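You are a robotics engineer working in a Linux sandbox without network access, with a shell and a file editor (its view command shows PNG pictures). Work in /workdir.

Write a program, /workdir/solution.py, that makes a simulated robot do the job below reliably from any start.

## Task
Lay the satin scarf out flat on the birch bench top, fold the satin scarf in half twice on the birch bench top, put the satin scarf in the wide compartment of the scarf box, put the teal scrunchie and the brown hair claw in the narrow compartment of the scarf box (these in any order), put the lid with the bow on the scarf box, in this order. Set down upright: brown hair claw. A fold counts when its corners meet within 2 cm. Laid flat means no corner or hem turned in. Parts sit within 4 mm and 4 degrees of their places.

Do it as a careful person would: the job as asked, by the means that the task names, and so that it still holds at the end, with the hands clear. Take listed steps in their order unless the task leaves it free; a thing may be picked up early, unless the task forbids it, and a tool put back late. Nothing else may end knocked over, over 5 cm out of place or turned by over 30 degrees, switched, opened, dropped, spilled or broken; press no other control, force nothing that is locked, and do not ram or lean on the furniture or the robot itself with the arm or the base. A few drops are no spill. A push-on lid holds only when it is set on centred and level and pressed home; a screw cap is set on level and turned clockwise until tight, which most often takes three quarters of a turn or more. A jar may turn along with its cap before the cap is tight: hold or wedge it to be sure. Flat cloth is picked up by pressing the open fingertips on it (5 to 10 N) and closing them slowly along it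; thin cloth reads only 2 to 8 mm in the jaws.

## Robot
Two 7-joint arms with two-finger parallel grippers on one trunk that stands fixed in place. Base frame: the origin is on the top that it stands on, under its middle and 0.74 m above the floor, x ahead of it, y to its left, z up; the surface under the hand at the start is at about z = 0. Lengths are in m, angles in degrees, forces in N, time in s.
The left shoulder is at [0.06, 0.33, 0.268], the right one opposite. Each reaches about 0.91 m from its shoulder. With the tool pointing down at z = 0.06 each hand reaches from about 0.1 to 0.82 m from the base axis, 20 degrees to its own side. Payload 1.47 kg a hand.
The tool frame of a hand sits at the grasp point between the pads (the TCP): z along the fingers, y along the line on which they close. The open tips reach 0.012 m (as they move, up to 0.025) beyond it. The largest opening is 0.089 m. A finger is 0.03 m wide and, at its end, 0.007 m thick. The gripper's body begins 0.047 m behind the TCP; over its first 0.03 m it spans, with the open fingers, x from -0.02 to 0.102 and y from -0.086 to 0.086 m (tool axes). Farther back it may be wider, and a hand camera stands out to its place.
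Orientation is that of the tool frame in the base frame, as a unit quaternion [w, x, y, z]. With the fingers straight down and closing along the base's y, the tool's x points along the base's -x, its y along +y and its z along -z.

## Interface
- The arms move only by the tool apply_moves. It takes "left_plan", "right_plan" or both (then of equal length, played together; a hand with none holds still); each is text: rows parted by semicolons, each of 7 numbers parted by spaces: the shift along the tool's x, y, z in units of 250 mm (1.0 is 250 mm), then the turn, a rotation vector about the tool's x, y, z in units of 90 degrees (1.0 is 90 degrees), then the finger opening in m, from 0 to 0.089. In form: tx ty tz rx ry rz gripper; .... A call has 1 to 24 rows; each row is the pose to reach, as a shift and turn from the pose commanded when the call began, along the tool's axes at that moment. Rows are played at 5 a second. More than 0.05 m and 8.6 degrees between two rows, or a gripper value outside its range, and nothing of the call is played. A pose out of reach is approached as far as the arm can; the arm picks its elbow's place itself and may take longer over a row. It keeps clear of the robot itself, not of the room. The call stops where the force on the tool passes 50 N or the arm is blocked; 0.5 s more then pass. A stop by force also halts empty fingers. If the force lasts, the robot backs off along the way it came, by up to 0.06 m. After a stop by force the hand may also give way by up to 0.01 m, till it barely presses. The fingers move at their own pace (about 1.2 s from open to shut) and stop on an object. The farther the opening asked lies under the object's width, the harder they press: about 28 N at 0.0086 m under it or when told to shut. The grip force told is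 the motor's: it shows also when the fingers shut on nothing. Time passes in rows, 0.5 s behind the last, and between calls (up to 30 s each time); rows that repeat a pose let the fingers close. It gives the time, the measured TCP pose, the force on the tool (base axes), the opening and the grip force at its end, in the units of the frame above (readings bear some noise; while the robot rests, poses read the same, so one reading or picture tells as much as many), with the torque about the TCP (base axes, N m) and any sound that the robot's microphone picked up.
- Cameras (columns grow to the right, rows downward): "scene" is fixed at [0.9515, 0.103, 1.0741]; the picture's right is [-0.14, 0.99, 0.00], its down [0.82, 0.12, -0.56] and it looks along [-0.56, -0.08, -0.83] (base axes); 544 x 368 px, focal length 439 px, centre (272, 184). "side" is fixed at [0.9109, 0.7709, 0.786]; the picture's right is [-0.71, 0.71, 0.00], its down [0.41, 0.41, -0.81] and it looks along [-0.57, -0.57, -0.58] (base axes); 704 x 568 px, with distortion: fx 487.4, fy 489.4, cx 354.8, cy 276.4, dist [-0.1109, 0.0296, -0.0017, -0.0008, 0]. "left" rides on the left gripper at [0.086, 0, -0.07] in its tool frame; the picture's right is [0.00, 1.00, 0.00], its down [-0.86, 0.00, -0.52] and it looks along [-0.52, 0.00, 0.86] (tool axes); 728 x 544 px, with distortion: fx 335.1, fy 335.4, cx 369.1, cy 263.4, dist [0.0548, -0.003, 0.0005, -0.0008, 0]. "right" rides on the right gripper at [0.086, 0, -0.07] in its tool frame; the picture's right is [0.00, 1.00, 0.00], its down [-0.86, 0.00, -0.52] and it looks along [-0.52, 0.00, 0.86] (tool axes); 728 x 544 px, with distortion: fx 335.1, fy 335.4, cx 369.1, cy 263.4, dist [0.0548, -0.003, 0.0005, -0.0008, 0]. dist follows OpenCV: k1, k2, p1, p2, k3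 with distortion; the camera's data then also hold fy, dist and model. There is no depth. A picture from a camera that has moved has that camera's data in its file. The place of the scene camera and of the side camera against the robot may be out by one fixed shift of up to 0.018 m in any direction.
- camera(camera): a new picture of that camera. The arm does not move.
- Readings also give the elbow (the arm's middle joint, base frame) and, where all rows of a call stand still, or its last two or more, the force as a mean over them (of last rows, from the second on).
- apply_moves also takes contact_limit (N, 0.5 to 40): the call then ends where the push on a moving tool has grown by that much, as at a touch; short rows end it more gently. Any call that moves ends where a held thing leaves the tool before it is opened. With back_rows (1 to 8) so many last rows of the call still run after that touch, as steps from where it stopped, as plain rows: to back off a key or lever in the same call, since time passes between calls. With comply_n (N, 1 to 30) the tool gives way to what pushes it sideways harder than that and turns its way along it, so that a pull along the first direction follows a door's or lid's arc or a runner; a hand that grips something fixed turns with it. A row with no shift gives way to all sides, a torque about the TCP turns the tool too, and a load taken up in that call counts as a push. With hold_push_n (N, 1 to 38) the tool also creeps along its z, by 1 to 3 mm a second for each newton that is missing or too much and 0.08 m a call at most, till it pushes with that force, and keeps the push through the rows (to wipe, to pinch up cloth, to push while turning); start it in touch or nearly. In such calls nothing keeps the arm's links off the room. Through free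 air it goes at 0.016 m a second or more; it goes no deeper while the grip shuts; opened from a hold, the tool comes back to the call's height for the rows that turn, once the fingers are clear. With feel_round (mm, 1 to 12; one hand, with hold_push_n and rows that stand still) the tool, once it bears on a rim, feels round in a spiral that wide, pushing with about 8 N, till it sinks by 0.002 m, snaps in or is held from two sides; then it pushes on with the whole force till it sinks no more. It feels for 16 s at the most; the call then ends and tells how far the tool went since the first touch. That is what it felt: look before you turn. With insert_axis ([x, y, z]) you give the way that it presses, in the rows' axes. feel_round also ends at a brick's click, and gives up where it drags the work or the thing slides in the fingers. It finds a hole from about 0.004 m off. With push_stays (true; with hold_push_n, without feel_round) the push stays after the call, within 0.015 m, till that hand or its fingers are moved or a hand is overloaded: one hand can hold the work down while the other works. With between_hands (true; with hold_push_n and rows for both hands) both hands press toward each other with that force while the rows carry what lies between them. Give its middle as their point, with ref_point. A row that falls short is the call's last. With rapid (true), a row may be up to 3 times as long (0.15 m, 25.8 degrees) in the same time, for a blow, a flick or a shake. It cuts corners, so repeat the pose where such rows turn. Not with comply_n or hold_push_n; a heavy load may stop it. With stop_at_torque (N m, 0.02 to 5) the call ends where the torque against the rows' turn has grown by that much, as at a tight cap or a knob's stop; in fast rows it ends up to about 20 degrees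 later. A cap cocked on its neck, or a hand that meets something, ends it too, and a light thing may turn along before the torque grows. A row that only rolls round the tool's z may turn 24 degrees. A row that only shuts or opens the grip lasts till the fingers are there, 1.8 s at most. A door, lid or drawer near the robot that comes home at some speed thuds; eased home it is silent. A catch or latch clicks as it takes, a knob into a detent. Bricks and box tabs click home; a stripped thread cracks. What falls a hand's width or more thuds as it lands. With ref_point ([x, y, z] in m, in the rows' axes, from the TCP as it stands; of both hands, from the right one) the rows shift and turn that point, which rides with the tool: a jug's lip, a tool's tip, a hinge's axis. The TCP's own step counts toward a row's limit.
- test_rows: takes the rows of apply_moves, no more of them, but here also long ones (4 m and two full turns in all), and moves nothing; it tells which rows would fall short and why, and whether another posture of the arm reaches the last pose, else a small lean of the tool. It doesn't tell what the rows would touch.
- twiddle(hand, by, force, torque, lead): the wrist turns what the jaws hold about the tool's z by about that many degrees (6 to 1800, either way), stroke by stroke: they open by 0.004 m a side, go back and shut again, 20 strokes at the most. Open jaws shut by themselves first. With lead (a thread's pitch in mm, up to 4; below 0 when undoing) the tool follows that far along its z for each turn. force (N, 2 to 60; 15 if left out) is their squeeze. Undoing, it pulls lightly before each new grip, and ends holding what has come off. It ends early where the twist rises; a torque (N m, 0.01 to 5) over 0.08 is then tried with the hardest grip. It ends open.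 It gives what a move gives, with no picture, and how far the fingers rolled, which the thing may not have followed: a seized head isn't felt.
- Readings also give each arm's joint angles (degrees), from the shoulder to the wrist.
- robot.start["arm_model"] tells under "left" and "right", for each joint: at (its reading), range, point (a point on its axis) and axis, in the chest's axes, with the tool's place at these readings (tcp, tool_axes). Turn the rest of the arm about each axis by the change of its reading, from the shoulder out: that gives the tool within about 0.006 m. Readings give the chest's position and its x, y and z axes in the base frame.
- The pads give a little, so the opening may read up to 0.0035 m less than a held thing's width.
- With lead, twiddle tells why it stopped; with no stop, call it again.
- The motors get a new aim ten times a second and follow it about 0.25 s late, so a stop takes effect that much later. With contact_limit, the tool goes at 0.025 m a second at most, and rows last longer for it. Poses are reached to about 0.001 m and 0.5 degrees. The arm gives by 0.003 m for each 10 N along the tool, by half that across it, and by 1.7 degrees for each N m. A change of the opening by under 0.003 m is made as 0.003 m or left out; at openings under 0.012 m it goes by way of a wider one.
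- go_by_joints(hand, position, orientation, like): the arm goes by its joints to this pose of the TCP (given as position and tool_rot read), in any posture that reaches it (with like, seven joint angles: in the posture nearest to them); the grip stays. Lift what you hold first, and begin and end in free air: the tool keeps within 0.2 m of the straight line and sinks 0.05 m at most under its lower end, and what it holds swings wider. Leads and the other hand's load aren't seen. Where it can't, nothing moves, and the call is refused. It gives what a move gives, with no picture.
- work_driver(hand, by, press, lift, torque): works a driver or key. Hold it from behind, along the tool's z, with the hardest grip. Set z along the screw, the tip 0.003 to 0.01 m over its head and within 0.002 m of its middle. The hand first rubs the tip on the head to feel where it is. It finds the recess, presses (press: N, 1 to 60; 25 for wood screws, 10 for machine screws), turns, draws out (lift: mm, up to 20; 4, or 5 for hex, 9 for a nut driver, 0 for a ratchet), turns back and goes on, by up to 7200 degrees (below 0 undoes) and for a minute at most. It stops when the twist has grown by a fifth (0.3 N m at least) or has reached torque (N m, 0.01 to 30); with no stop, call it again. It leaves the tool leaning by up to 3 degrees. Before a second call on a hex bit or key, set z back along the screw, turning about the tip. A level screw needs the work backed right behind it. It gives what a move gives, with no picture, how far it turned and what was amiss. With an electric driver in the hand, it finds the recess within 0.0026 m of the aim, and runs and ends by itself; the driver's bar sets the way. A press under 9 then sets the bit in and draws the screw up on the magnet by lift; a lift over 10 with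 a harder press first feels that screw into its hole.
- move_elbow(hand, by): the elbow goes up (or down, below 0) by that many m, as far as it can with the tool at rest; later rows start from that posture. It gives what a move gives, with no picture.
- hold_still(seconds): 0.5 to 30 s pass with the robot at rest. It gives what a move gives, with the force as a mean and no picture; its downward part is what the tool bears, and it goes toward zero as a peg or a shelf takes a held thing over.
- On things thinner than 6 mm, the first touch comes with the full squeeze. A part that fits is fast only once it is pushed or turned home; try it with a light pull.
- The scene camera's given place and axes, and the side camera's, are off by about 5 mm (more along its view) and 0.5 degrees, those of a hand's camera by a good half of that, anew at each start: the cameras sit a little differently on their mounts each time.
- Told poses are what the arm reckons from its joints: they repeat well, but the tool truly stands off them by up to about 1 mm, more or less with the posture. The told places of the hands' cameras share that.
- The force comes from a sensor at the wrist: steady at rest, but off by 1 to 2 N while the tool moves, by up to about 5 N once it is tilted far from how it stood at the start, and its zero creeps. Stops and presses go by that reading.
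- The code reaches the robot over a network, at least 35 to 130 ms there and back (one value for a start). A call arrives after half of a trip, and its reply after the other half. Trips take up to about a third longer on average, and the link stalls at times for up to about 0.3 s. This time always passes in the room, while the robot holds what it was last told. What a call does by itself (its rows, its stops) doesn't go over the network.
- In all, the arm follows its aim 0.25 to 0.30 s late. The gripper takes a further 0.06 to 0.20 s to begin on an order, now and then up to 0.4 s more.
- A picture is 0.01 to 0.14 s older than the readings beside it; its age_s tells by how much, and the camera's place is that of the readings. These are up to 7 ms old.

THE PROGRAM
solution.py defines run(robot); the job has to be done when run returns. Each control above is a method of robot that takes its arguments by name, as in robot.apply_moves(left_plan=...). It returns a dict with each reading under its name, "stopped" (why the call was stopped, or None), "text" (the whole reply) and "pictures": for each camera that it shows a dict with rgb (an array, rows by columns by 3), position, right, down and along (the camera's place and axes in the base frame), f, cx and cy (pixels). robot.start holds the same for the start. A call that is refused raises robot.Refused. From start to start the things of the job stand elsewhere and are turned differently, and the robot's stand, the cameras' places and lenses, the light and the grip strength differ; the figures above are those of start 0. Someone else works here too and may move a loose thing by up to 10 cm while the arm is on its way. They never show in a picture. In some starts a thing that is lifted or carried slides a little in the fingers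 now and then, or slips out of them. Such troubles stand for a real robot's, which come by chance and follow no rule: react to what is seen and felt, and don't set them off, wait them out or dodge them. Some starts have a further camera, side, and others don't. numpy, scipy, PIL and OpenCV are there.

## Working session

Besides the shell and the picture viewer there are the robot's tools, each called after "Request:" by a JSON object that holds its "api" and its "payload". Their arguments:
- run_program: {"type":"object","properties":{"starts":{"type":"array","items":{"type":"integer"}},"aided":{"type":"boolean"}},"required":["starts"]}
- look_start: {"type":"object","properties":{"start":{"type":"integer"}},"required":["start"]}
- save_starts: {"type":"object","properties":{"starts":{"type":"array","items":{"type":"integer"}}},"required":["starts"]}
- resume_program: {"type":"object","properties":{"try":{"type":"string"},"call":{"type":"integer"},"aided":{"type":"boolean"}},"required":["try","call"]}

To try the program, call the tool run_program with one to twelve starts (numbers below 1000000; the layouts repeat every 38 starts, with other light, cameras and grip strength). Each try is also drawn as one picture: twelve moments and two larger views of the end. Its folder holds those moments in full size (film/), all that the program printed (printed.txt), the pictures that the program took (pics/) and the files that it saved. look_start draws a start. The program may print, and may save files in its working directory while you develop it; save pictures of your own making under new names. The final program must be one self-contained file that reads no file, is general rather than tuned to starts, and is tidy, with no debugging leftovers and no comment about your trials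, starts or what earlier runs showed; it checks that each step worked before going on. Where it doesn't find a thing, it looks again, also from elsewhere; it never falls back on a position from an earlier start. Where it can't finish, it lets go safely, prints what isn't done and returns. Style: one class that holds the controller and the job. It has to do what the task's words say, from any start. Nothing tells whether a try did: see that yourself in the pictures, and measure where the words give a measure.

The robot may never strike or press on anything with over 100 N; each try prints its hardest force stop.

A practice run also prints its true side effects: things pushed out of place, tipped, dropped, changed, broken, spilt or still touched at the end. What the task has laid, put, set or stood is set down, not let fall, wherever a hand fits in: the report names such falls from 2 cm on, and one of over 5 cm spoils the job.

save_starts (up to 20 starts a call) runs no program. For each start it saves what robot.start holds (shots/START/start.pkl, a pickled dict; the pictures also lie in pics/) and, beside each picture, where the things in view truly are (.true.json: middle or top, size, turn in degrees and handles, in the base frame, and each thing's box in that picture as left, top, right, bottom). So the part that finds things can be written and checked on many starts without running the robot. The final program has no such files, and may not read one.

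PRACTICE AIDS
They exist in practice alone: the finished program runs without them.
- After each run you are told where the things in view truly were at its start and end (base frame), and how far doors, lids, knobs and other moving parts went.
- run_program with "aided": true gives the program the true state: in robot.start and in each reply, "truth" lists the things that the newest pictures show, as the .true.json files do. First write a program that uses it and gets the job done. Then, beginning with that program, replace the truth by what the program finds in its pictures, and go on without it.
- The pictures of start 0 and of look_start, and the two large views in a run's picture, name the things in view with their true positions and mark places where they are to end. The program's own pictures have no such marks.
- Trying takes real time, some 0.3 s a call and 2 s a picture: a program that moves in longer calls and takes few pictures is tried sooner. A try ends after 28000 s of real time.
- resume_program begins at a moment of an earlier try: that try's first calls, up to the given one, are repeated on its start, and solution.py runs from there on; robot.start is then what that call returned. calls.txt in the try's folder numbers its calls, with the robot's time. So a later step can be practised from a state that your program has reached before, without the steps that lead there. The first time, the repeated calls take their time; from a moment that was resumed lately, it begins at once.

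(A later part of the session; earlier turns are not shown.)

```bash
cd /workdir/dev; cat wrap.py; echo ------; cat e6.py; echo ------; cat e7.py
```

```text
import os,re,time,pickle,traceback,builtins
_log=open('log.txt','w',buffering=1)
def log(*a):
    builtins.print(*[np.round(x,3).tolist() if isinstance(x,(np.ndarray,float)) else x for x in a],file=_log)
class Spy:
    def __init__(s,robot):
        s.r=robot;s.start=dict(robot.start);s.Refused=robot.Refused;s.n=0;s.T={};s.t0=time.time();s.note(s.start)
        if 'left_position' not in s.start: s.start.update(robot.hold_still(seconds=.5))
        s.start.setdefault('arm_model',{'left':{'point':[[.06,.33,0]]},'right':{'point':[[.06,-.33,0]]}})
        s.t=s.start['time_s']
    def note(s,r):
        for t in r.get('truth',[]): s.T[t['name']]=t
    def camera(s,camera):
        r=s.r.camera(camera=camera);s.n+=1;s.note(r);p=dict(r['pictures'][camera],camera=camera,truth=dict(s.T))
        cv2.imwrite('p%03d_%s.png'%(s.n,camera),p.pop('rgb')[...,::-1]);pickle.dump(p,open('p%03d_%s.pkl'%(s.n,camera),'wb'))
        t=s.T.get('satin scarf',{})
        log('  pic',s.n,camera,t.get('own_corners'),t.get('lies_open'),t.get('top_z'));return r
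    def __getattr__(s,name):
        def call(**k):
            w=time.time();r=getattr(s.r,name)(**k);s.n+=1
            if 'time_s' in r:
                hs=[h for h in HANDS if h+'_plan' in k] or HANDS
                log('    #%d %s rows %d %s t=%.0f dt=%.1f w=%.0f'%(s.n,name[:5],k.get(hs[0]+'_plan','').count(';')+1,{a:b for a,b in k.items() if 'plan' not in a} or '',r['time_s'],r['time_s']-s.t,time.time()-w),
                    *['|%s %s F%s gap %s/%s J%s'%(h[0],np.round(r[h+'_position'],3).tolist(),r[h+'_wrist_force'],r[h+'_finger_gap'],r[h+'_finger_force'],np.int32(r[h+'_joint angles']).tolist()) for h in hs])
                s.t=r['time_s']
                x=[l for l in r['text'].split('\n') if not re.match(r'(left_|right_|chest|time_s|left joints|right joints)',l)]
                if x: log('   !',s.n,' / '.join(x)[:260])
            return r
        return call
def traced(cls,names):
    for n in names:
        def mk(f,n):
            def g(self,*a,**k):
                log('>',n,'#%d'%self.robot.n);r=f(self,*a,**k)
                if r is not None and len(repr(r))<200: log('<',n,r)
                return r
            return g
        if hasattr(cls,n): setattr(cls,n,mk(getattr(cls,n),n))
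def run(robot):
    start=int(re.findall(r'start(\d+)',os.getcwd())[0]);spy=Spy(robot)
    try: main(spy,start)
    except Exception: log('CRASH',traceback.format_exc());builtins.print('crash')
    log('END t=%.0f wall=%.0f'%(spy.t,time.time()-spy.t0))
------

class Dev(ScarfJob):
    def room_to_pinch(s,place,inward):
        for n in('scarf box','scarf box lid','small dish'):
            t=s.robot.T.get(n)
            if t:
                for p in(place+.01*inward,place+.06*inward):
                    d=p-t['centre'][:2];a=way(t['yaw'])
                    if abs(d@a)<t['size'][0]/2+.015 and abs(d@leftward(a))<t['size'][1]/2+.015:return False
        return True
    def lies_flat(s,o):
        c=s.corners_of(o);log('flat?',s.area(o)/.1225,length(c-np.roll(c,1,0)),length(c[:2]-c[2:]));return super().lies_flat(o)
    def spread(s,tips,poses,lay):
        C=np.array(s.robot.T['satin scarf']['own_corners'])[:,:2]
        log('TWO',int(heading(lay.ahead)),int(lay.turn),*[(round(float(t[0]),1),int(length(C-t[2]).argmin()),round(float(length(C-t[2]).min()),3)) for t in tips]);return super().spread(tips,poses,lay)
    def pull_taut(s):
        w=super().pull_taut();log('TAUT',float(w));return w
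    def pinch(s,poses,*a,**k):
        r=super().pinch(poses,*a,**k);log('HELD',*['%.1f/%.0f'%(s.gap(h)*1e3,s.state[h+'_finger_force']) for h in poses]);return r
    def let_go(s,o,op):
        if s.peek: s.picture(list(o)[0])
        super().let_go(o,op)
    peek=False
    def both(s,grips,lays): return min((s.plan_carry(dict(zip(hs,grips)),lays) for hs in(HANDS,HANDS[::-1])),key=lambda p:p[0])
    def fold(s,C,crease,bite,inset,push,after):
        first=crease is None
        M=(C+np.roll(C,-1,0))/2;lines=[M[[0,2]],M[[1,3]]]
        if not first:lines=[sorted(min(lines,key=lambda l:length(l[0]-l[1])),key=lambda p:p@crease)]
        best=(np.inf,);A=way(np.arange(0,360,30.));nxt=[after(a) for a in A];log('next',np.array(nxt))
        for a,b in lines:
            e=unit(b-a);n=leftward(e);lays=[]
            for ah,c in zip(A,nxt):
                turn=wrap(heading(ah)-heading(n),180);lays.append((c+.003*abs(turn),Lay(s.work_place+.07*ah,ah,turn,.16,.2,0 if first else .003)))
            p=s.both([(a+inset*e,n,.06 if first else .3),(b-(inset-.004*(not first))*e,n)],lays)
            if p[0]<best[0]:best=p+(a,)
        c,poses,lay,a=best;hem=min(poses,key=lambda h:length(poses[h][:2]-a));log('FOLD plan',c,hem,poses[hem][3:],poses[OTHER[hem]][3:],lay)
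        e0=np.sort(errs(s))[:2].sum()
        s.pinch(poses,bite,floor=0 if first else .002,push=push)
        for t in range(0 if first else 3):
            s.move({h:shifted(poses[h],z=.04) for h in HANDS},step=.015);s.picture(hem);e1=np.sort(errs(s))[:2].sum();log('LAYERS',float(e1-e0))
            if e1-e0<.02 or t==2:break
            s.move({h:shifted(poses[h],z=.006) for h in HANDS},step=.015);bite+=.012;s.set_jaws([hem],bite)
            tr=s.travel;s.travel=lambda *a:None;s.pinch({hem:poses[hem]},bite,floor=.002,push=push+6);s.travel=tr
        ok=s.carry(poses,lay,.99);return ok and lay
    def second_cost(s,ah):
        n=leftward(ah);return min(s.easiest({h:s.pinch_poses(s.work_place+k*.064*ah,n,.06 if k>0 else .3) for h,k in zip(hs,(1,-1))})[0] for hs in(HANDS,HANDS[::-1]))
    def plan_transfer(s,edge,u,kind,half=.088):
        w=s.robot.T['wide compartment of the scarf box'];W=np.array(w['top'][:2])
        grips=[(edge-.03*u+k*(half-.024)*leftward(u),-u) for k in((1,-1) if kind==2 else (0,))];lays=[]
        for ah in way(w['yaw']+np.arange(0,360,90)):
            turn=wrap(heading(ah)-heading(u));lays.append((.003*abs(turn),Lay(W+.064*ah,ah,turn,.15,.22,.007)))
        return s.both(grips,lays) if len(grips)==2 else s.plan_carry({'left':grips[0]},lays)
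traced(Dev,['put_cloth_down','look_at_scarf'])
def errs(j):
    C=np.array(j.robot.T['satin scarf']['own_corners']);return np.array([length(C[a]-C[b]) for a,b in((0,1),(1,2),(2,3),(3,0),(0,2),(1,3))])
STARTS=[3,10,18,19,27,28,32,35,15,9,11,6]
def main(robot,start):
    j=Dev(robot);T=robot.T;k=STARTS.index(start%38)
    def ext(n,s):
        t=T[n];a=way(t['yaw']);return t['centre'][1]+s*(abs(a[1])*t['size'][0]+abs(a[0])*t['size'][1])/2
    t=T['scarf box lid'];yaw=t['yaw'];y2=yaw+wrap(90-yaw,180)
    c,P=j.easiest({'right':[(0,np.array([pose(t['centre'],.018,yaw),pose(t['centre'],.06,yaw),pose((.48,-.6),.06,y2),pose((.48,-.6),.019,y2)]))]});P=P['right']
    j.travel({'right':shifted(P[0],z=.07)},.05);j.move({'right':P[0]});j.set_jaws(['right'],0);j.move({'right':P[1:]});j.set_jaws(['right'],.05)
    j.work_place=np.array([.40,min(-.05,ext('scarf box',-1)-.25)]);j.work_turn=0;j.scarf_place=np.array(T['satin scarf']['centre'][:2])
    o=j.lay_flat();log('FLAT t=',robot.t)
    v=((.04,.056)[k//3%2],.026,(7,14,22)[k%3]);log('V2',v)
    def look(tag):
        o=j.look_at_scarf()[0];C=j.corners_of(o);log(tag,errs(j),'sides',length(np.roll(C,-1,0)-C),j.area(o)/.1225);return C
    lay=j.fold(j.corners_of(o),None,.036,.028,7,j.second_cost);C=look('ERR1')
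    if np.sort(errs(j))[1]>.05:return
    kind=2-(k in(1,2,5,6,9));j.scarf_place=j.work_place
    pre={round(float(heading(a))):j.plan_transfer(j.work_place+.088*a,a,kind)[0] for a in way(np.arange(0,360,30.))};j.scarf_place=C.mean(0)
    lay=j.fold(C,lay.ahead,*v,lambda a:pre[round(float(heading(a)))]);C=look('ERR2')
    if errs(j).max()>.06 or not lay:return
    mid=C.mean(0);M=(C+np.roll(C,-1,0))/2;i=np.argmax(M@lay.ahead);u=-leftward(unit(np.roll(C,-1,0)[i]-C[i]))
    c,poses,lay=j.plan_transfer(M[i],u,kind);log('V3',kind,c,lay)
    if c>8: c,poses,lay=j.plan_transfer(M[i],u,1);log('V3',1,c,lay)
    j.pinch(poses,.042,floor=.003,sweep=-u,push=12)
    j.move({h:shifted(poses[h],z=.04) for h in poses},step=.015)
    for h in poses:j.picture(h)
    j.carry(poses,lay,.99,opening=.024)
    j.look_down(T['scarf box']['centre'][:2],.38,['left']);log('ERR3',errs(j))
------

class Dev(ScarfJob):
    def room_to_pinch(s,place,inward):
        for n in('scarf box','scarf box lid','small dish'):
            t=s.robot.T.get(n)
            if t:
                for p in(place+.01*inward,place+.06*inward):
                    d=p-t['centre'][:2];a=way(t['yaw'])
                    if abs(d@a)<t['size'][0]/2+.015 and abs(d@leftward(a))<t['size'][1]/2+.015:return False
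        return True
    def lies_flat(s,o):
        c=s.corners_of(o);log('flat?',s.area(o)/.1225,length(c-np.roll(c,1,0)),length(c[:2]-c[2:]));return super().lies_flat(o)
    def spread(s,tips,poses,lay):
        C=np.array(s.robot.T['satin scarf']['own_corners'])[:,:2]
        log('TWO',int(heading(lay.ahead)),int(lay.turn),*[(round(float(t[0]),1),int(length(C-t[2]).argmin()),round(float(length(C-t[2]).min()),3)) for t in tips]);return super().spread(tips,poses,lay)
    def pull_taut(s):
        w=super().pull_taut();log('TAUT',float(w));return w
    def pinch(s,poses,*a,**k):
        r=super().pinch(poses,*a,**k);log('HELD',*['%.1f/%.0f'%(s.gap(h)*1e3,s.state[h+'_finger_force']) for h in poses]);return r
    def let_go(s,o,op):
        if s.peek: s.picture(list(o)[0])
        super().let_go(o,op)
    peek=False
    def both(s,grips,lays): return min((s.plan_carry(dict(zip(hs,grips)),lays) for hs in(HANDS,HANDS[::-1])),key=lambda p:p[0])
    def fold(s,C,crease,bite,inset,push,after):
        first=crease is None
        M=(C+np.roll(C,-1,0))/2;lines=[M[[0,2]],M[[1,3]]]
        if not first:lines=[sorted(min(lines,key=lambda l:length(l[0]-l[1])),key=lambda p:p@crease)]
        best=(np.inf,);A=way(np.arange(0,360,30.));nxt=[after(a) for a in A];log('next',np.array(nxt))
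        for a,b in lines:
            e=unit(b-a);n=leftward(e);lays=[]
            for ah,c in zip(A,nxt):
                turn=wrap(heading(ah)-heading(n),180);lays.append((c+.003*abs(turn),Lay(s.work_place+.07*ah,ah,turn,.16,.2,0 if first else .003)))
            p=s.both([(a+inset*e,n,.3),(b-(inset-.004*(not first))*e,n)],lays)
            if p[0]<best[0]:best=p+(a,)
        c,poses,lay,a=best;hem=min(poses,key=lambda h:length(poses[h][:2]-a));log('FOLD plan',c,hem,poses[hem][3:],poses[OTHER[hem]][3:],lay)
        s.pinch(poses,bite,floor=0 if first else .001,push=push)
        if len(s.holding(HANDS))<2:
            s.set_jaws(HANDS,.04);return None
        a0=way(heading(lay.ahead)-lay.turn);mid=np.mean([p[:2] for p in poses.values()],0);C0=np.array(s.robot.T['satin scarf']['own_corners'])
        I=np.argsort(C0[:,:2]@a0);e0=unit(poses[hem][:2]-mid)
        if first:I=np.argsort(10*(C0[:,:2]@e0>mid@e0)+C0[:,:2]@a0);s.tops=I[[0,2]]
        else:I=[*sorted(I[:2],key=lambda i:i not in s.tops),*sorted(I[2:],key=lambda i:i in s.tops)]
        def snap(tag,ah=lay.ahead,h=hem):
            s.picture(h);C=np.array(s.robot.T['satin scarf']['own_corners'])[I];m=np.mean([s.aim[h][:3] for h in HANDS],0);e=unit(s.aim[hem][:2]-m[:2]);f=lambda v:np.int32(np.round(v*1e3)).tolist()
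            log('SNAP',tag,f((m-C)[:,:2]@ah),f((C-m)[:,:2]@e),f((m-C)[:,2]) if m[2]>.1 else '')
        s.move({h:shifted(poses[h],z=.04) for h in HANDS},step=.015);snap('lift',a0);s.picture(OTHER[hem])
        P={h:s.carry_path(h,poses[h],mid,lay,1.0) for h in HANDS}
        def go(pts,**k): s.move({h:[np.r_[P[h][-1,:2]+x*lay.ahead,z,P[h][-1,3:]] for x,z in pts] for h in HANDS},**k)
        s.move({h:P[h][1:4] for h in HANDS});go([(-.19,.19)],rest=4);snap('hang')
        if first:
            go([(-.12,.14),(-.02,.03),(.02,.008)],step=.02);snap('F1')
        else:
            go([(-.145,.133),(-.08,.075),(-.028,.028),(0,.012)]);snap('old')
            go([(.06,.012)],step=.015);snap('+drag')
            go([(-.05,.19),(-.22,.18)],rest=4);go([(-.2,.16),(-.06,.125),(.06,.012)],step=.018);snap('shallow')
            go([(-.05,.19),(-.22,.18)],rest=4);go([(-.2,.16),(-.14,.14),(-.05,.05),(.0,.05),(.06,.012)],step=.045);snap('fast')
            go([(-.05,.19),(-.22,.18)],rest=4);go([(-.2,.16),(-.18,.14),(-.06,.02),(-.05,.09),(.06,.01)],step=.025);snap('twice')
        s.let_go({h:s.along_jaws(h,lay.ahead) for h in HANDS},BITE);s.scarf_place=s.work_place;return lay
    def second_cost(s,ah):
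        n=leftward(ah);return min(s.easiest({h:s.pinch_poses(s.work_place+k*.064*ah,n,.06 if k>0 else .3) for h,k in zip(hs,(1,-1))})[0] for hs in(HANDS,HANDS[::-1]))
    def plan_transfer(s,edge,u,kind,half=.088):
        w=s.robot.T['wide compartment of the scarf box'];W=np.array(w['top'][:2])
        grips=[(edge-.03*u+k*(half-.024)*leftward(u),-u) for k in((1,-1) if kind==2 else (0,))];lays=[]
        for ah in way(w['yaw']+np.arange(0,360,90)):
            turn=wrap(heading(ah)-heading(u));lays.append((.003*abs(turn),Lay(W+.064*ah,ah,turn,.15,.22,.007)))
        return s.both(grips,lays) if len(grips)==2 else s.plan_carry({'left':grips[0]},lays)
traced(Dev,['put_cloth_down','look_at_scarf'])
def errs(j):
    C=np.array(j.robot.T['satin scarf']['own_corners']);return np.array([length(C[a]-C[b]) for a,b in((0,1),(1,2),(2,3),(3,0),(0,2),(1,3))])
STARTS=[3,10,18,19,27,28,32,35,15,9,11,6]
def main(robot,start):
    j=Dev(robot);T=robot.T;k=STARTS.index(start%38)
    def ext(n,s):
        t=T[n];a=way(t['yaw']);return t['centre'][1]+s*(abs(a[1])*t['size'][0]+abs(a[0])*t['size'][1])/2
    t=T['scarf box lid'];yaw=t['yaw'];y2=yaw+wrap(90-yaw,180)
    c,P=j.easiest({'right':[(0,np.array([pose(t['centre'],.018,yaw),pose(t['centre'],.06,yaw),pose((.48,-.6),.06,y2),pose((.48,-.6),.019,y2)]))]});P=P['right']
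    j.travel({'right':shifted(P[0],z=.07)},.05);j.move({'right':P[0]});j.set_jaws(['right'],0);j.move({'right':P[1:]});j.set_jaws(['right'],.05)
    j.work_place=np.array([.40,min(-.05,ext('scarf box',-1)-.25)]);j.work_turn=0;j.scarf_place=np.array(T['satin scarf']['centre'][:2])
    o=j.lay_flat();log('FLAT t=',robot.t)
    v=((.028,.034)[k%2],(.032,.038)[k//2%2]);log('V2',v)
    def look(tag):
        o=j.look_at_scarf()[0];C=j.corners_of(o);log(tag,errs(j),'sides',length(np.roll(C,-1,0)-C),j.area(o)/.1225);return C
    lay=j.fold(j.corners_of(o),None,v[0],.028,7,j.second_cost);C=look('ERR1')
    if not lay: lay=j.fold(C,None,.038,.028,7,j.second_cost);C=look('ERR1')
    if np.sort(errs(j))[1]>.05:return
    crease=lay.ahead
    lay=j.fold(C,crease,v[1],.026,8,lambda a:0);C=look('ERR2')
    if not lay: lay=j.fold(C,crease,.04,.026,8,lambda a:0);C=look('ERR2')
```

```bash
cd /workdir/dev; cat e9.py; echo -----; cat fake.py common.py t3.py an.py mont.py sm.sh lg.sh; ls ../runs ../runs/009_start41 ../shots/0 ../shots/0/pics; cat ../shots/0/pics/*scene.true.json
```

```text
def main(robot,start):
    k=int(re.findall(r'(\d+)_start',os.getcwd())[0])-14
    j=ScarfJob(robot);j.opening={h:0 for h in HANDS};j.picture('left')
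    P={h:j.aim[h].copy() for h in HANDS};mid=(P['left']+P['right'])[:2]/2;e=unit(P['left'][:2]-mid);r=length(P['left'][:2]-mid);ah=leftward(e)
    C=np.array(robot.T['satin scarf']['own_corners']);I=np.argsort(10*(C[:,:2]@e>mid@e)+C[:,:2]@leftward(e))
    def snap(tag):
        j.picture('left');C=np.array(robot.T['satin scarf']['own_corners'])[I];m=np.mean([j.aim[h][:3] for h in HANDS],0);f=lambda v:str(np.int32(np.round(v*1e3)).tolist()).replace(',','')
        log('SNAP',tag,f((m-C)[:,:2]@ah),f((C-m)[:,:2]@e),f((m-C)[:,2]) if m[2]>.17 else '')
    def go(pts,lean=0,step=.025,**k): j.move({h:[np.r_[P[h][:2]+x*ah,z,P[h][3],P[h][4:]+lean*ah+SIDE[h]*e*5] for x,z in pts] for h in HANDS},step=step,**k)
    def place(W,hd):
        nonlocal P,e,ah
        j.move({h:[shifted(j.aim[h],z=.22-j.aim[h][2])]+[pose(W+SIDE[h]*r*way(heading(e)+a),.22,P[h][3]+a,P[h][4:]) for a in np.linspace(0,wrap(hd-heading(e)),5)] for h in HANDS})
        P={h:j.aim[h].copy() for h in HANDS};e=way(hd);ah=leftward(e)
    z=(.148,.135,.11)[k]
    go([(-.02,z)]);snap('up');go([(.07,z)]);snap('over');go([(.12,z-.03),(.21,.02)]);snap('roll %s'%z)
    if k==0:
        place(np.array([.6,-.08]),90);go([(-.1,.22),(-.1,.03)]);snap('edge hang');go([(.16,.02)]);snap('edge')
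    if k==1:
        place(np.array([.47,.2]),0);ah=-ah;go([(-.07,.22),(-.07,.17),(-.02,.06),(.17,.02)]);snap('rim')
    if k==2:
        place(np.array([.62,-.08]),90);go([(0,.18)],lean=45);snap('hang lean');go([(.03,.155),(.13,.12),(.24,.012)],lean=45);snap('lean45')
-----
# kinematic stand-in: catches exceptions before a real run
import sys,os,re,types
from common import *
from scipy.spatial.transform import Rotation as R
import importlib.util
s=int(sys.argv[1]);os.makedirs('/tmp/f_start%d'%s,exist_ok=True);os.chdir('/tmp/f_start%d'%s)
sp=importlib.util.spec_from_file_location('sol','/workdir/solution.py');m=importlib.util.module_from_spec(sp);sys.dont_write_bytecode=True;sp.loader.exec_module(m)
d,T=load(s)
class F:
    Refused=RuntimeError
    def __init__(s): s.start=dict(d,truth=list(T.values()));s.st={k:v for k,v in d.items() if k!='pictures'}
    def apply_moves(s,**k):
        st=dict(s.st,stopped=None,text='')
        for h in('left','right'):
            if h+'_plan' in k:
                rows=np.array([[float(x) for x in r.split()] for r in k[h+'_plan'].split(';')]);assert len(rows)<=24
                z=np.vstack([np.zeros(7),rows]);f=3 if k.get('rapid') else 1;rr=R.from_rotvec(z[:,3:6]*np.pi/2)
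                a=np.linalg.norm(np.diff(z[:,:3],axis=0),axis=1).max()*.25;b=np.degrees((rr[:-1].inv()*rr[1:]).magnitude().max())
                assert a<=.05*f and b<=8.6*f,(a,b)
                q=R.from_quat(st[h+'_tool_rot'],scalar_first=True);st[h+'_position']=list(st[h+'_position']+q.apply(rows[-1,:3]*.25));st[h+'_tool_rot']=list((q*rr[-1]).as_quat(scalar_first=True))
                st[h+'_finger_gap']=max(rows[-1,6],.002);n=len(rows)
                J=list(st[h+'_joint angles']);sh=np.array([.06,.33*m.SIDE[h]])
                dy=np.degrees((q*rr[1:]*(q*rr[:-1]).inv()).as_rotvec()[:,2].sum())-(m.heading(np.array(st[h+'_position'][:2])-sh)-m.heading(np.array(s.st[h+'_position'][:2])-sh))
                J[6]+=m.SIDE[h]*dy;st[h+'_joint angles']=J
        st['time_s']+=.2*n+.6;s.st=st;return st
    def camera(s,camera): return {'pictures':d['pictures']}
n=[0]
def look(self):
    n[0]+=1
    if n[0]==1:
        f=sorted(glob.glob('/workdir/runs/007_start%d/p010*.pkl'%s))[0];p=pickle.load(open(f,'rb'));p['rgb']=cv2.imread(f[:-3]+'png')[...,::-1].copy();return self.scarf_in(p)[0],p
    a,b={2:(.175,.175),3:(.175,.088)}.get(n[0],(.088,.088));return self.work_place+np.array([[a,b],[-a,b],[-a,-b],[a,-b]]),None
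m.Dev.look_at_scarf=look;m.errs=lambda j:np.zeros(6)
m.run(F());os.system("grep -v '^    #' log.txt | cut -c1-220|grep -v '^  pic'")
import pickle,numpy as np,json,sys,cv2,glob
def load(s):
    d=pickle.load(open(f'/workdir/shots/{s}/start.pkl','rb'))
    T={}
    for f in glob.glob(f'/workdir/shots/{s}/pics/*.true.json'):
        for t in json.load(open(f))['things']: T[t['name']]=t
    return d,T
def grid(ims,n):
    ims=list(ims)
    h=max(i.shape[0] for i in ims);w=max(i.shape[1] for i in ims)
    ims=[np.pad(i,((0,h-i.shape[0]),(0,w-i.shape[1]),(0,0))) for i in ims]
    while len(ims)%n: ims.append(ims[0]*0)
    return np.vstack([np.hstack(ims[i:i+n]) for i in range(0,len(ims),n)])
import sys,os
from common import *
from job import *
class R: start=load(3)[0]
j=ScarfJob(R);ims=[];N=int(sys.argv[2]);W=float(sys.argv[3])
for f in [f for g in sys.argv[4:] for f in sorted(glob.glob('/workdir/runs/'+g+'*.pkl'))]:
    p=pickle.load(open(f,'rb'));im=cv2.imread(f[:-3]+'png');p['rgb']=im[...,::-1].copy()
    if p['position'][2]<.25 or p['camera'] not in HANDS: continue
    o,w=j.scarf_in(p)
    if o is None: continue
    c=np.array(cv2.minEnclosingCircle(o.astype(np.float32))[0]);K=N/W
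    g=np.stack(np.meshgrid(c[0]+W/2-np.arange(N)/K,c[1]+W/2-np.arange(N)/K,indexing='ij'),-1)
    im=cv2.remap(im,j.to_pixels(p,g).astype(np.float32),None,cv2.INTER_LINEAR)
    P=lambda q:(int((c[1]+W/2-q[1])*K),int((c[0]+W/2-q[0])*K))
    for q in p['truth'].get('satin scarf',{}).get('own_corners',[]):cv2.circle(im,P(q),3,(0,0,255),1)
    cv2.putText(im,'%s %s'%(f.split('/')[3],os.path.basename(f)[:4]),(3,14),0,.45,(0,0,255),1);ims.append(im)
cv2.imwrite('m.png',grid(ims,int(sys.argv[1])))
# error budget of folds from logs
import sys,re,glob,numpy as np
np.set_printoptions(linewidth=200)
mm=lambda v:np.round(np.array(v)*1e3).astype(int).tolist()
for f in sorted(f for a in sys.argv[1:] for f in glob.glob(f'/workdir/runs/{a}*/log.txt')):
    C=None;st=None
    for l in open(f):
        m=re.match(r'  pic \d+ \w+ (\[\[.*\]\])',l)
        if m:C=np.array(eval(m[1]))[:,:2]
        if l.startswith('FOLD plan'):
            C0=C;st=1;ah=np.array(eval(re.search(r'ahead=array\((\[.*?\])',l)[1]));end=np.array(eval(re.search(r'end=array\((\[.*?\])',l)[1]));turn=float(re.search(r'turn=(?:np.float64\()?([-\d.e]+)',l)[1]);P=None
        if st and l.startswith('    #'):
            q=[np.array(eval(x)) for x in re.findall(r'\|[lr] (\[.*?\])',l)];g=re.findall(r'gap ([\d.]+)',l)
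            if st==1 and len(q)==2 and q[0][2]<.031:P=np.array(q)[:,:2]
        if l.startswith('LAYERS'):CL=C
        if st==1 and l.startswith('HELD'):st=2;held=l[5:-1]
        if st and l.startswith(('ERR1','ERR2')) and P is not None:
            st=None;t=np.radians(-turn);a0=np.array([[np.cos(t),-np.sin(t)],[np.sin(t),np.cos(t)]])@ah
            e0=np.array([-a0[1],a0[0]]);e=np.array([-ah[1],ah[0]]);out=[]
            if l[3]=='1':
                for p in P[np.argsort(P@e0)]:
                    i=np.argsort(np.abs((C0-p)@e0))[:2];top,bot=i[np.argsort(C0[i]@a0)]
                    out+=['| len t,b',mm(np.abs((C0[[top,bot]]-p)@a0)),'->',mm((end-C[[top,bot]])@ah),'side',mm((C[[top,bot]]-end)@e)]
            else:
                p=P[np.argmin(np.linalg.norm(P-C0.mean(0),axis=1))];i=np.argsort(C0@a0);sg=np.sign((C.mean(0)-end)@e)
                out+=['| len ttbb',mm(np.abs((C0[i]-p)@a0)),'lift',mm(np.abs((CL[i]-p)@a0)),'->',mm((end-C[i])@ah),'side',mm(sg*(C0[i]-P.mean(0))@e0),mm(sg*(CL[i]-P.mean(0))@e0),'->',mm(sg*(C[i]-end)@e)]
            print(f.split('/')[3].replace('_start','/'),l[3],*[str(o).replace(', ',' ') for o in out],held)
import sys,glob,os
from common import *
# mont.py rundir ncols scale patterns...
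d,n,s=sys.argv[1],int(sys.argv[2]),float(sys.argv[3])
fs=[f for p in sys.argv[4:] for f in sorted(glob.glob(f'/workdir/runs/{d}*/{p}')) if f.endswith(('.png','.jpg'))]
ims=[]
for f in fs:
    im=cv2.imread(f);k=s if s<10 else s/im.shape[1];im=cv2.resize(im,None,fx=k,fy=k,interpolation=cv2.INTER_AREA if k<1 else cv2.INTER_CUBIC);cv2.putText(im,f.split('/')[3]+' '+os.path.basename(f)[:-4],(3,14),0,.45,(0,0,255),1);ims.append(im)
g=grid(ims,n);cv2.imwrite('/workdir/dev/m.png',g);print(len(fs),g.shape)
#!/bin/bash
for d in /workdir/runs/$1*; do echo -n "== $(basename $d)"; grep -E '^(SNAP|TWO|TAUT|flat\?|FLAT|V[123]|ERR|HELD|END|> put_cloth)|left the tool|blocked|other arm|reach' $d/log.txt | sed -E 's/flat\? ([0-9.]+).*/@A\1/; s/.*stopped in row ([0-9]+) \((.).*left the tool.*/LOST\2/; s/.*out of reach.*/REACH/; s/> put_cloth_down/PUT/; s/TWO //; s/^V/@V/; s/^SNAP/@/; s/ Lay\(.*//; s/0\.([0-9])/.\1/g' | tr '\n' ' ' | sed 's/@/\n /g; s/, /,/g'; echo; done
#!/bin/bash
# lg.sh run from to
awk -v a=$2 -v b=$3 '/^    #/{n=substr($1,2)+0} n>=a&&n<=b' /workdir/runs/$1/log.txt | sed -E 's/ J\[[^]]*\]//g; s/, /,/g; s/ apply rows/ r/; s/ dt=[0-9.]+ w=[0-9]+//; s/^ +//' | cut -c1-${4:-200}
../runs:
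003_start3
004_start19
004_start3
004_start6
004_start9
005_start133
005_start171
005_start19
005_start209
005_start247
005_start285
005_start323
005_start361
005_start399
005_start437
005_start57
005_start95
006_start19
006_start3
007_start10
007_start11
007_start15
007_start18
007_start19
007_start27
007_start28
007_start3
007_start32
007_start35
007_start6
007_start9
008_start10
008_start11
008_start15
008_start18
008_start19
008_start27
008_start28
008_start3
008_start32
008_start35
008_start6
008_start9
009_start41
009_start44
009_start47
009_start48
009_start49
009_start53
009_start56
009_start57
009_start65
009_start66
009_start70
009_start73
010_start103
010_start104
010_start108
010_start111
010_start79
010_start85
010_start86
010_start87
010_start94
010_start95
011_start108
012_start41
013_start41
014_start41
015_start41
016_start41

../runs/009_start41:
calls.txt
film
film.png
log.txt
p007_left.pkl
p007_left.png
p019_left.pkl
p019_left.png
p032_right.pkl
p032_right.png
p041_right.pkl
p041_right.png
p047_right.pkl
p047_right.png
p054_right.pkl
p054_right.png
p060_right.pkl
p060_right.png
p061_left.pkl
p061_left.png
p066_left.pkl
p066_left.png
pics
printed.txt
solution.py

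../shots/0:
pics
start.pkl

../shots/0/pics:
000_left.json
000_left.png
000_left.true.json
000_right.json
000_right.png
000_right.true.json
000_scene.json
000_scene.png
000_scene.true.json
000_side.json
000_side.png
000_side.true.json
{"time_s": 0.0, "things": [{"name": "satin scarf", "centre": [0.338, -0.008, 0.018], "corners": [[0.215, -0.097, 0.0], [0.433, -0.081, 0.026], [0.427, 0.051, 0.0], [0.265, 0.127, 0.003]], "top_z": 0.056, "own_corners": [[0.383, -0.082, 0.0], [0.427, 0.051, 0.0], [0.265, 0.127, 0.003], [0.215, -0.097, 0.0]], "lies_open": 0.3, "box": [225, 188, 309, 246]}, {"name": "birch bench top", "top": [0.238, -0.03, 0.0], "size": [1.59, 0.835], "yaw": 90.0}, {"name": "wide compartment of the scarf box", "top": [0.529, 0.207, 0.004], "size": [0.21, 0.21], "yaw": -81.0}, {"name": "teal scrunchie", "centre": [0.19, 0.232, 0.014], "corners": [[0.166, 0.215, 0.013], [0.199, 0.204, 0.014], [0.214, 0.244, 0.014], [0.176, 0.259, 0.014]], "top_z": 0.025, "own_corners": [[0.167, 0.249, 0.015], [0.176, 0.206, 0.013], [0.216, 0.223, 0.013], [0.19, 0.261, 0.014]], "lies_open": 0.72, "box": [338, 167, 358, 185]}, {"name": "narrow compartment of the scarf box", "top": [0.387, 0.185, 0.004], "size": [0.21, 0.07], "yaw": -81.0}, {"name": "brown hair claw", "centre": [0.227, 0.156, 0.019], "size": [0.045, 0.024, 0.029], "yaw": -56.0, "tilt": 0, "foot_top_z": [0.004, 0.033], "box": [314, 175, 329, 190]}, {"name": "scarf box", "centre": [0.493, 0.201, 0.021], "size": [0.216, 0.29, 0.042], "yaw": -81.0, "tilt": 0, "foot_top_z": [0.0, 0.042], "box": [287, 216, 383, 331]}, {"name": "scarf box lid", "centre": [0.484, -0.345, 0.021], "size": [0.225, 0.299, 0.042], "yaw": 102.0, "tilt": 0, "foot_top_z": [0.0, 0.042], "box": [71, 190, 172, 300]}, {"name": "small dish", "centre":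 [0.208, 0.194, 0.005], "size": [0.17, 0.075, 0.01], "yaw": -64.0, "tilt": 0, "foot_top_z": [0.0, 0.01], "box": [304, 164, 365, 199]}]}
```

View /workdir/start0/pics/000_side.png

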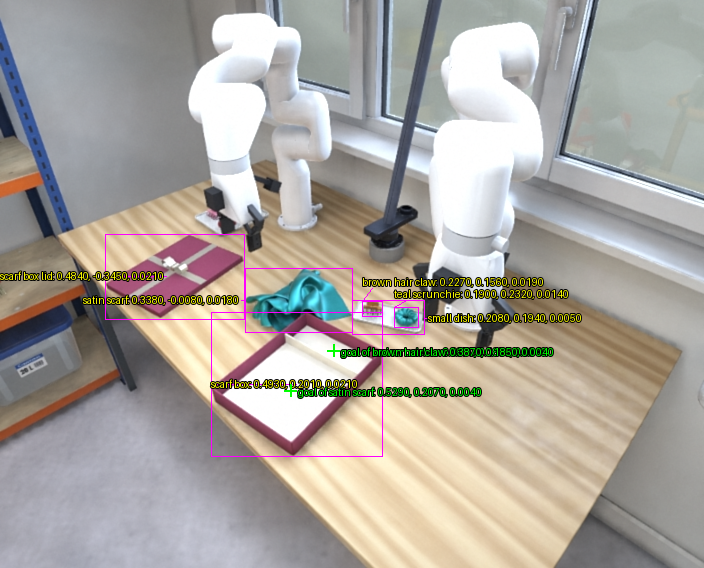

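```bash
cd /workdir/dev; python3 mont.py 007 3 600 'p002_left.png' ; cat ../runs/010_start79/printed.txt | head -30
```

```text
12 (1792, 1800, 3)
```

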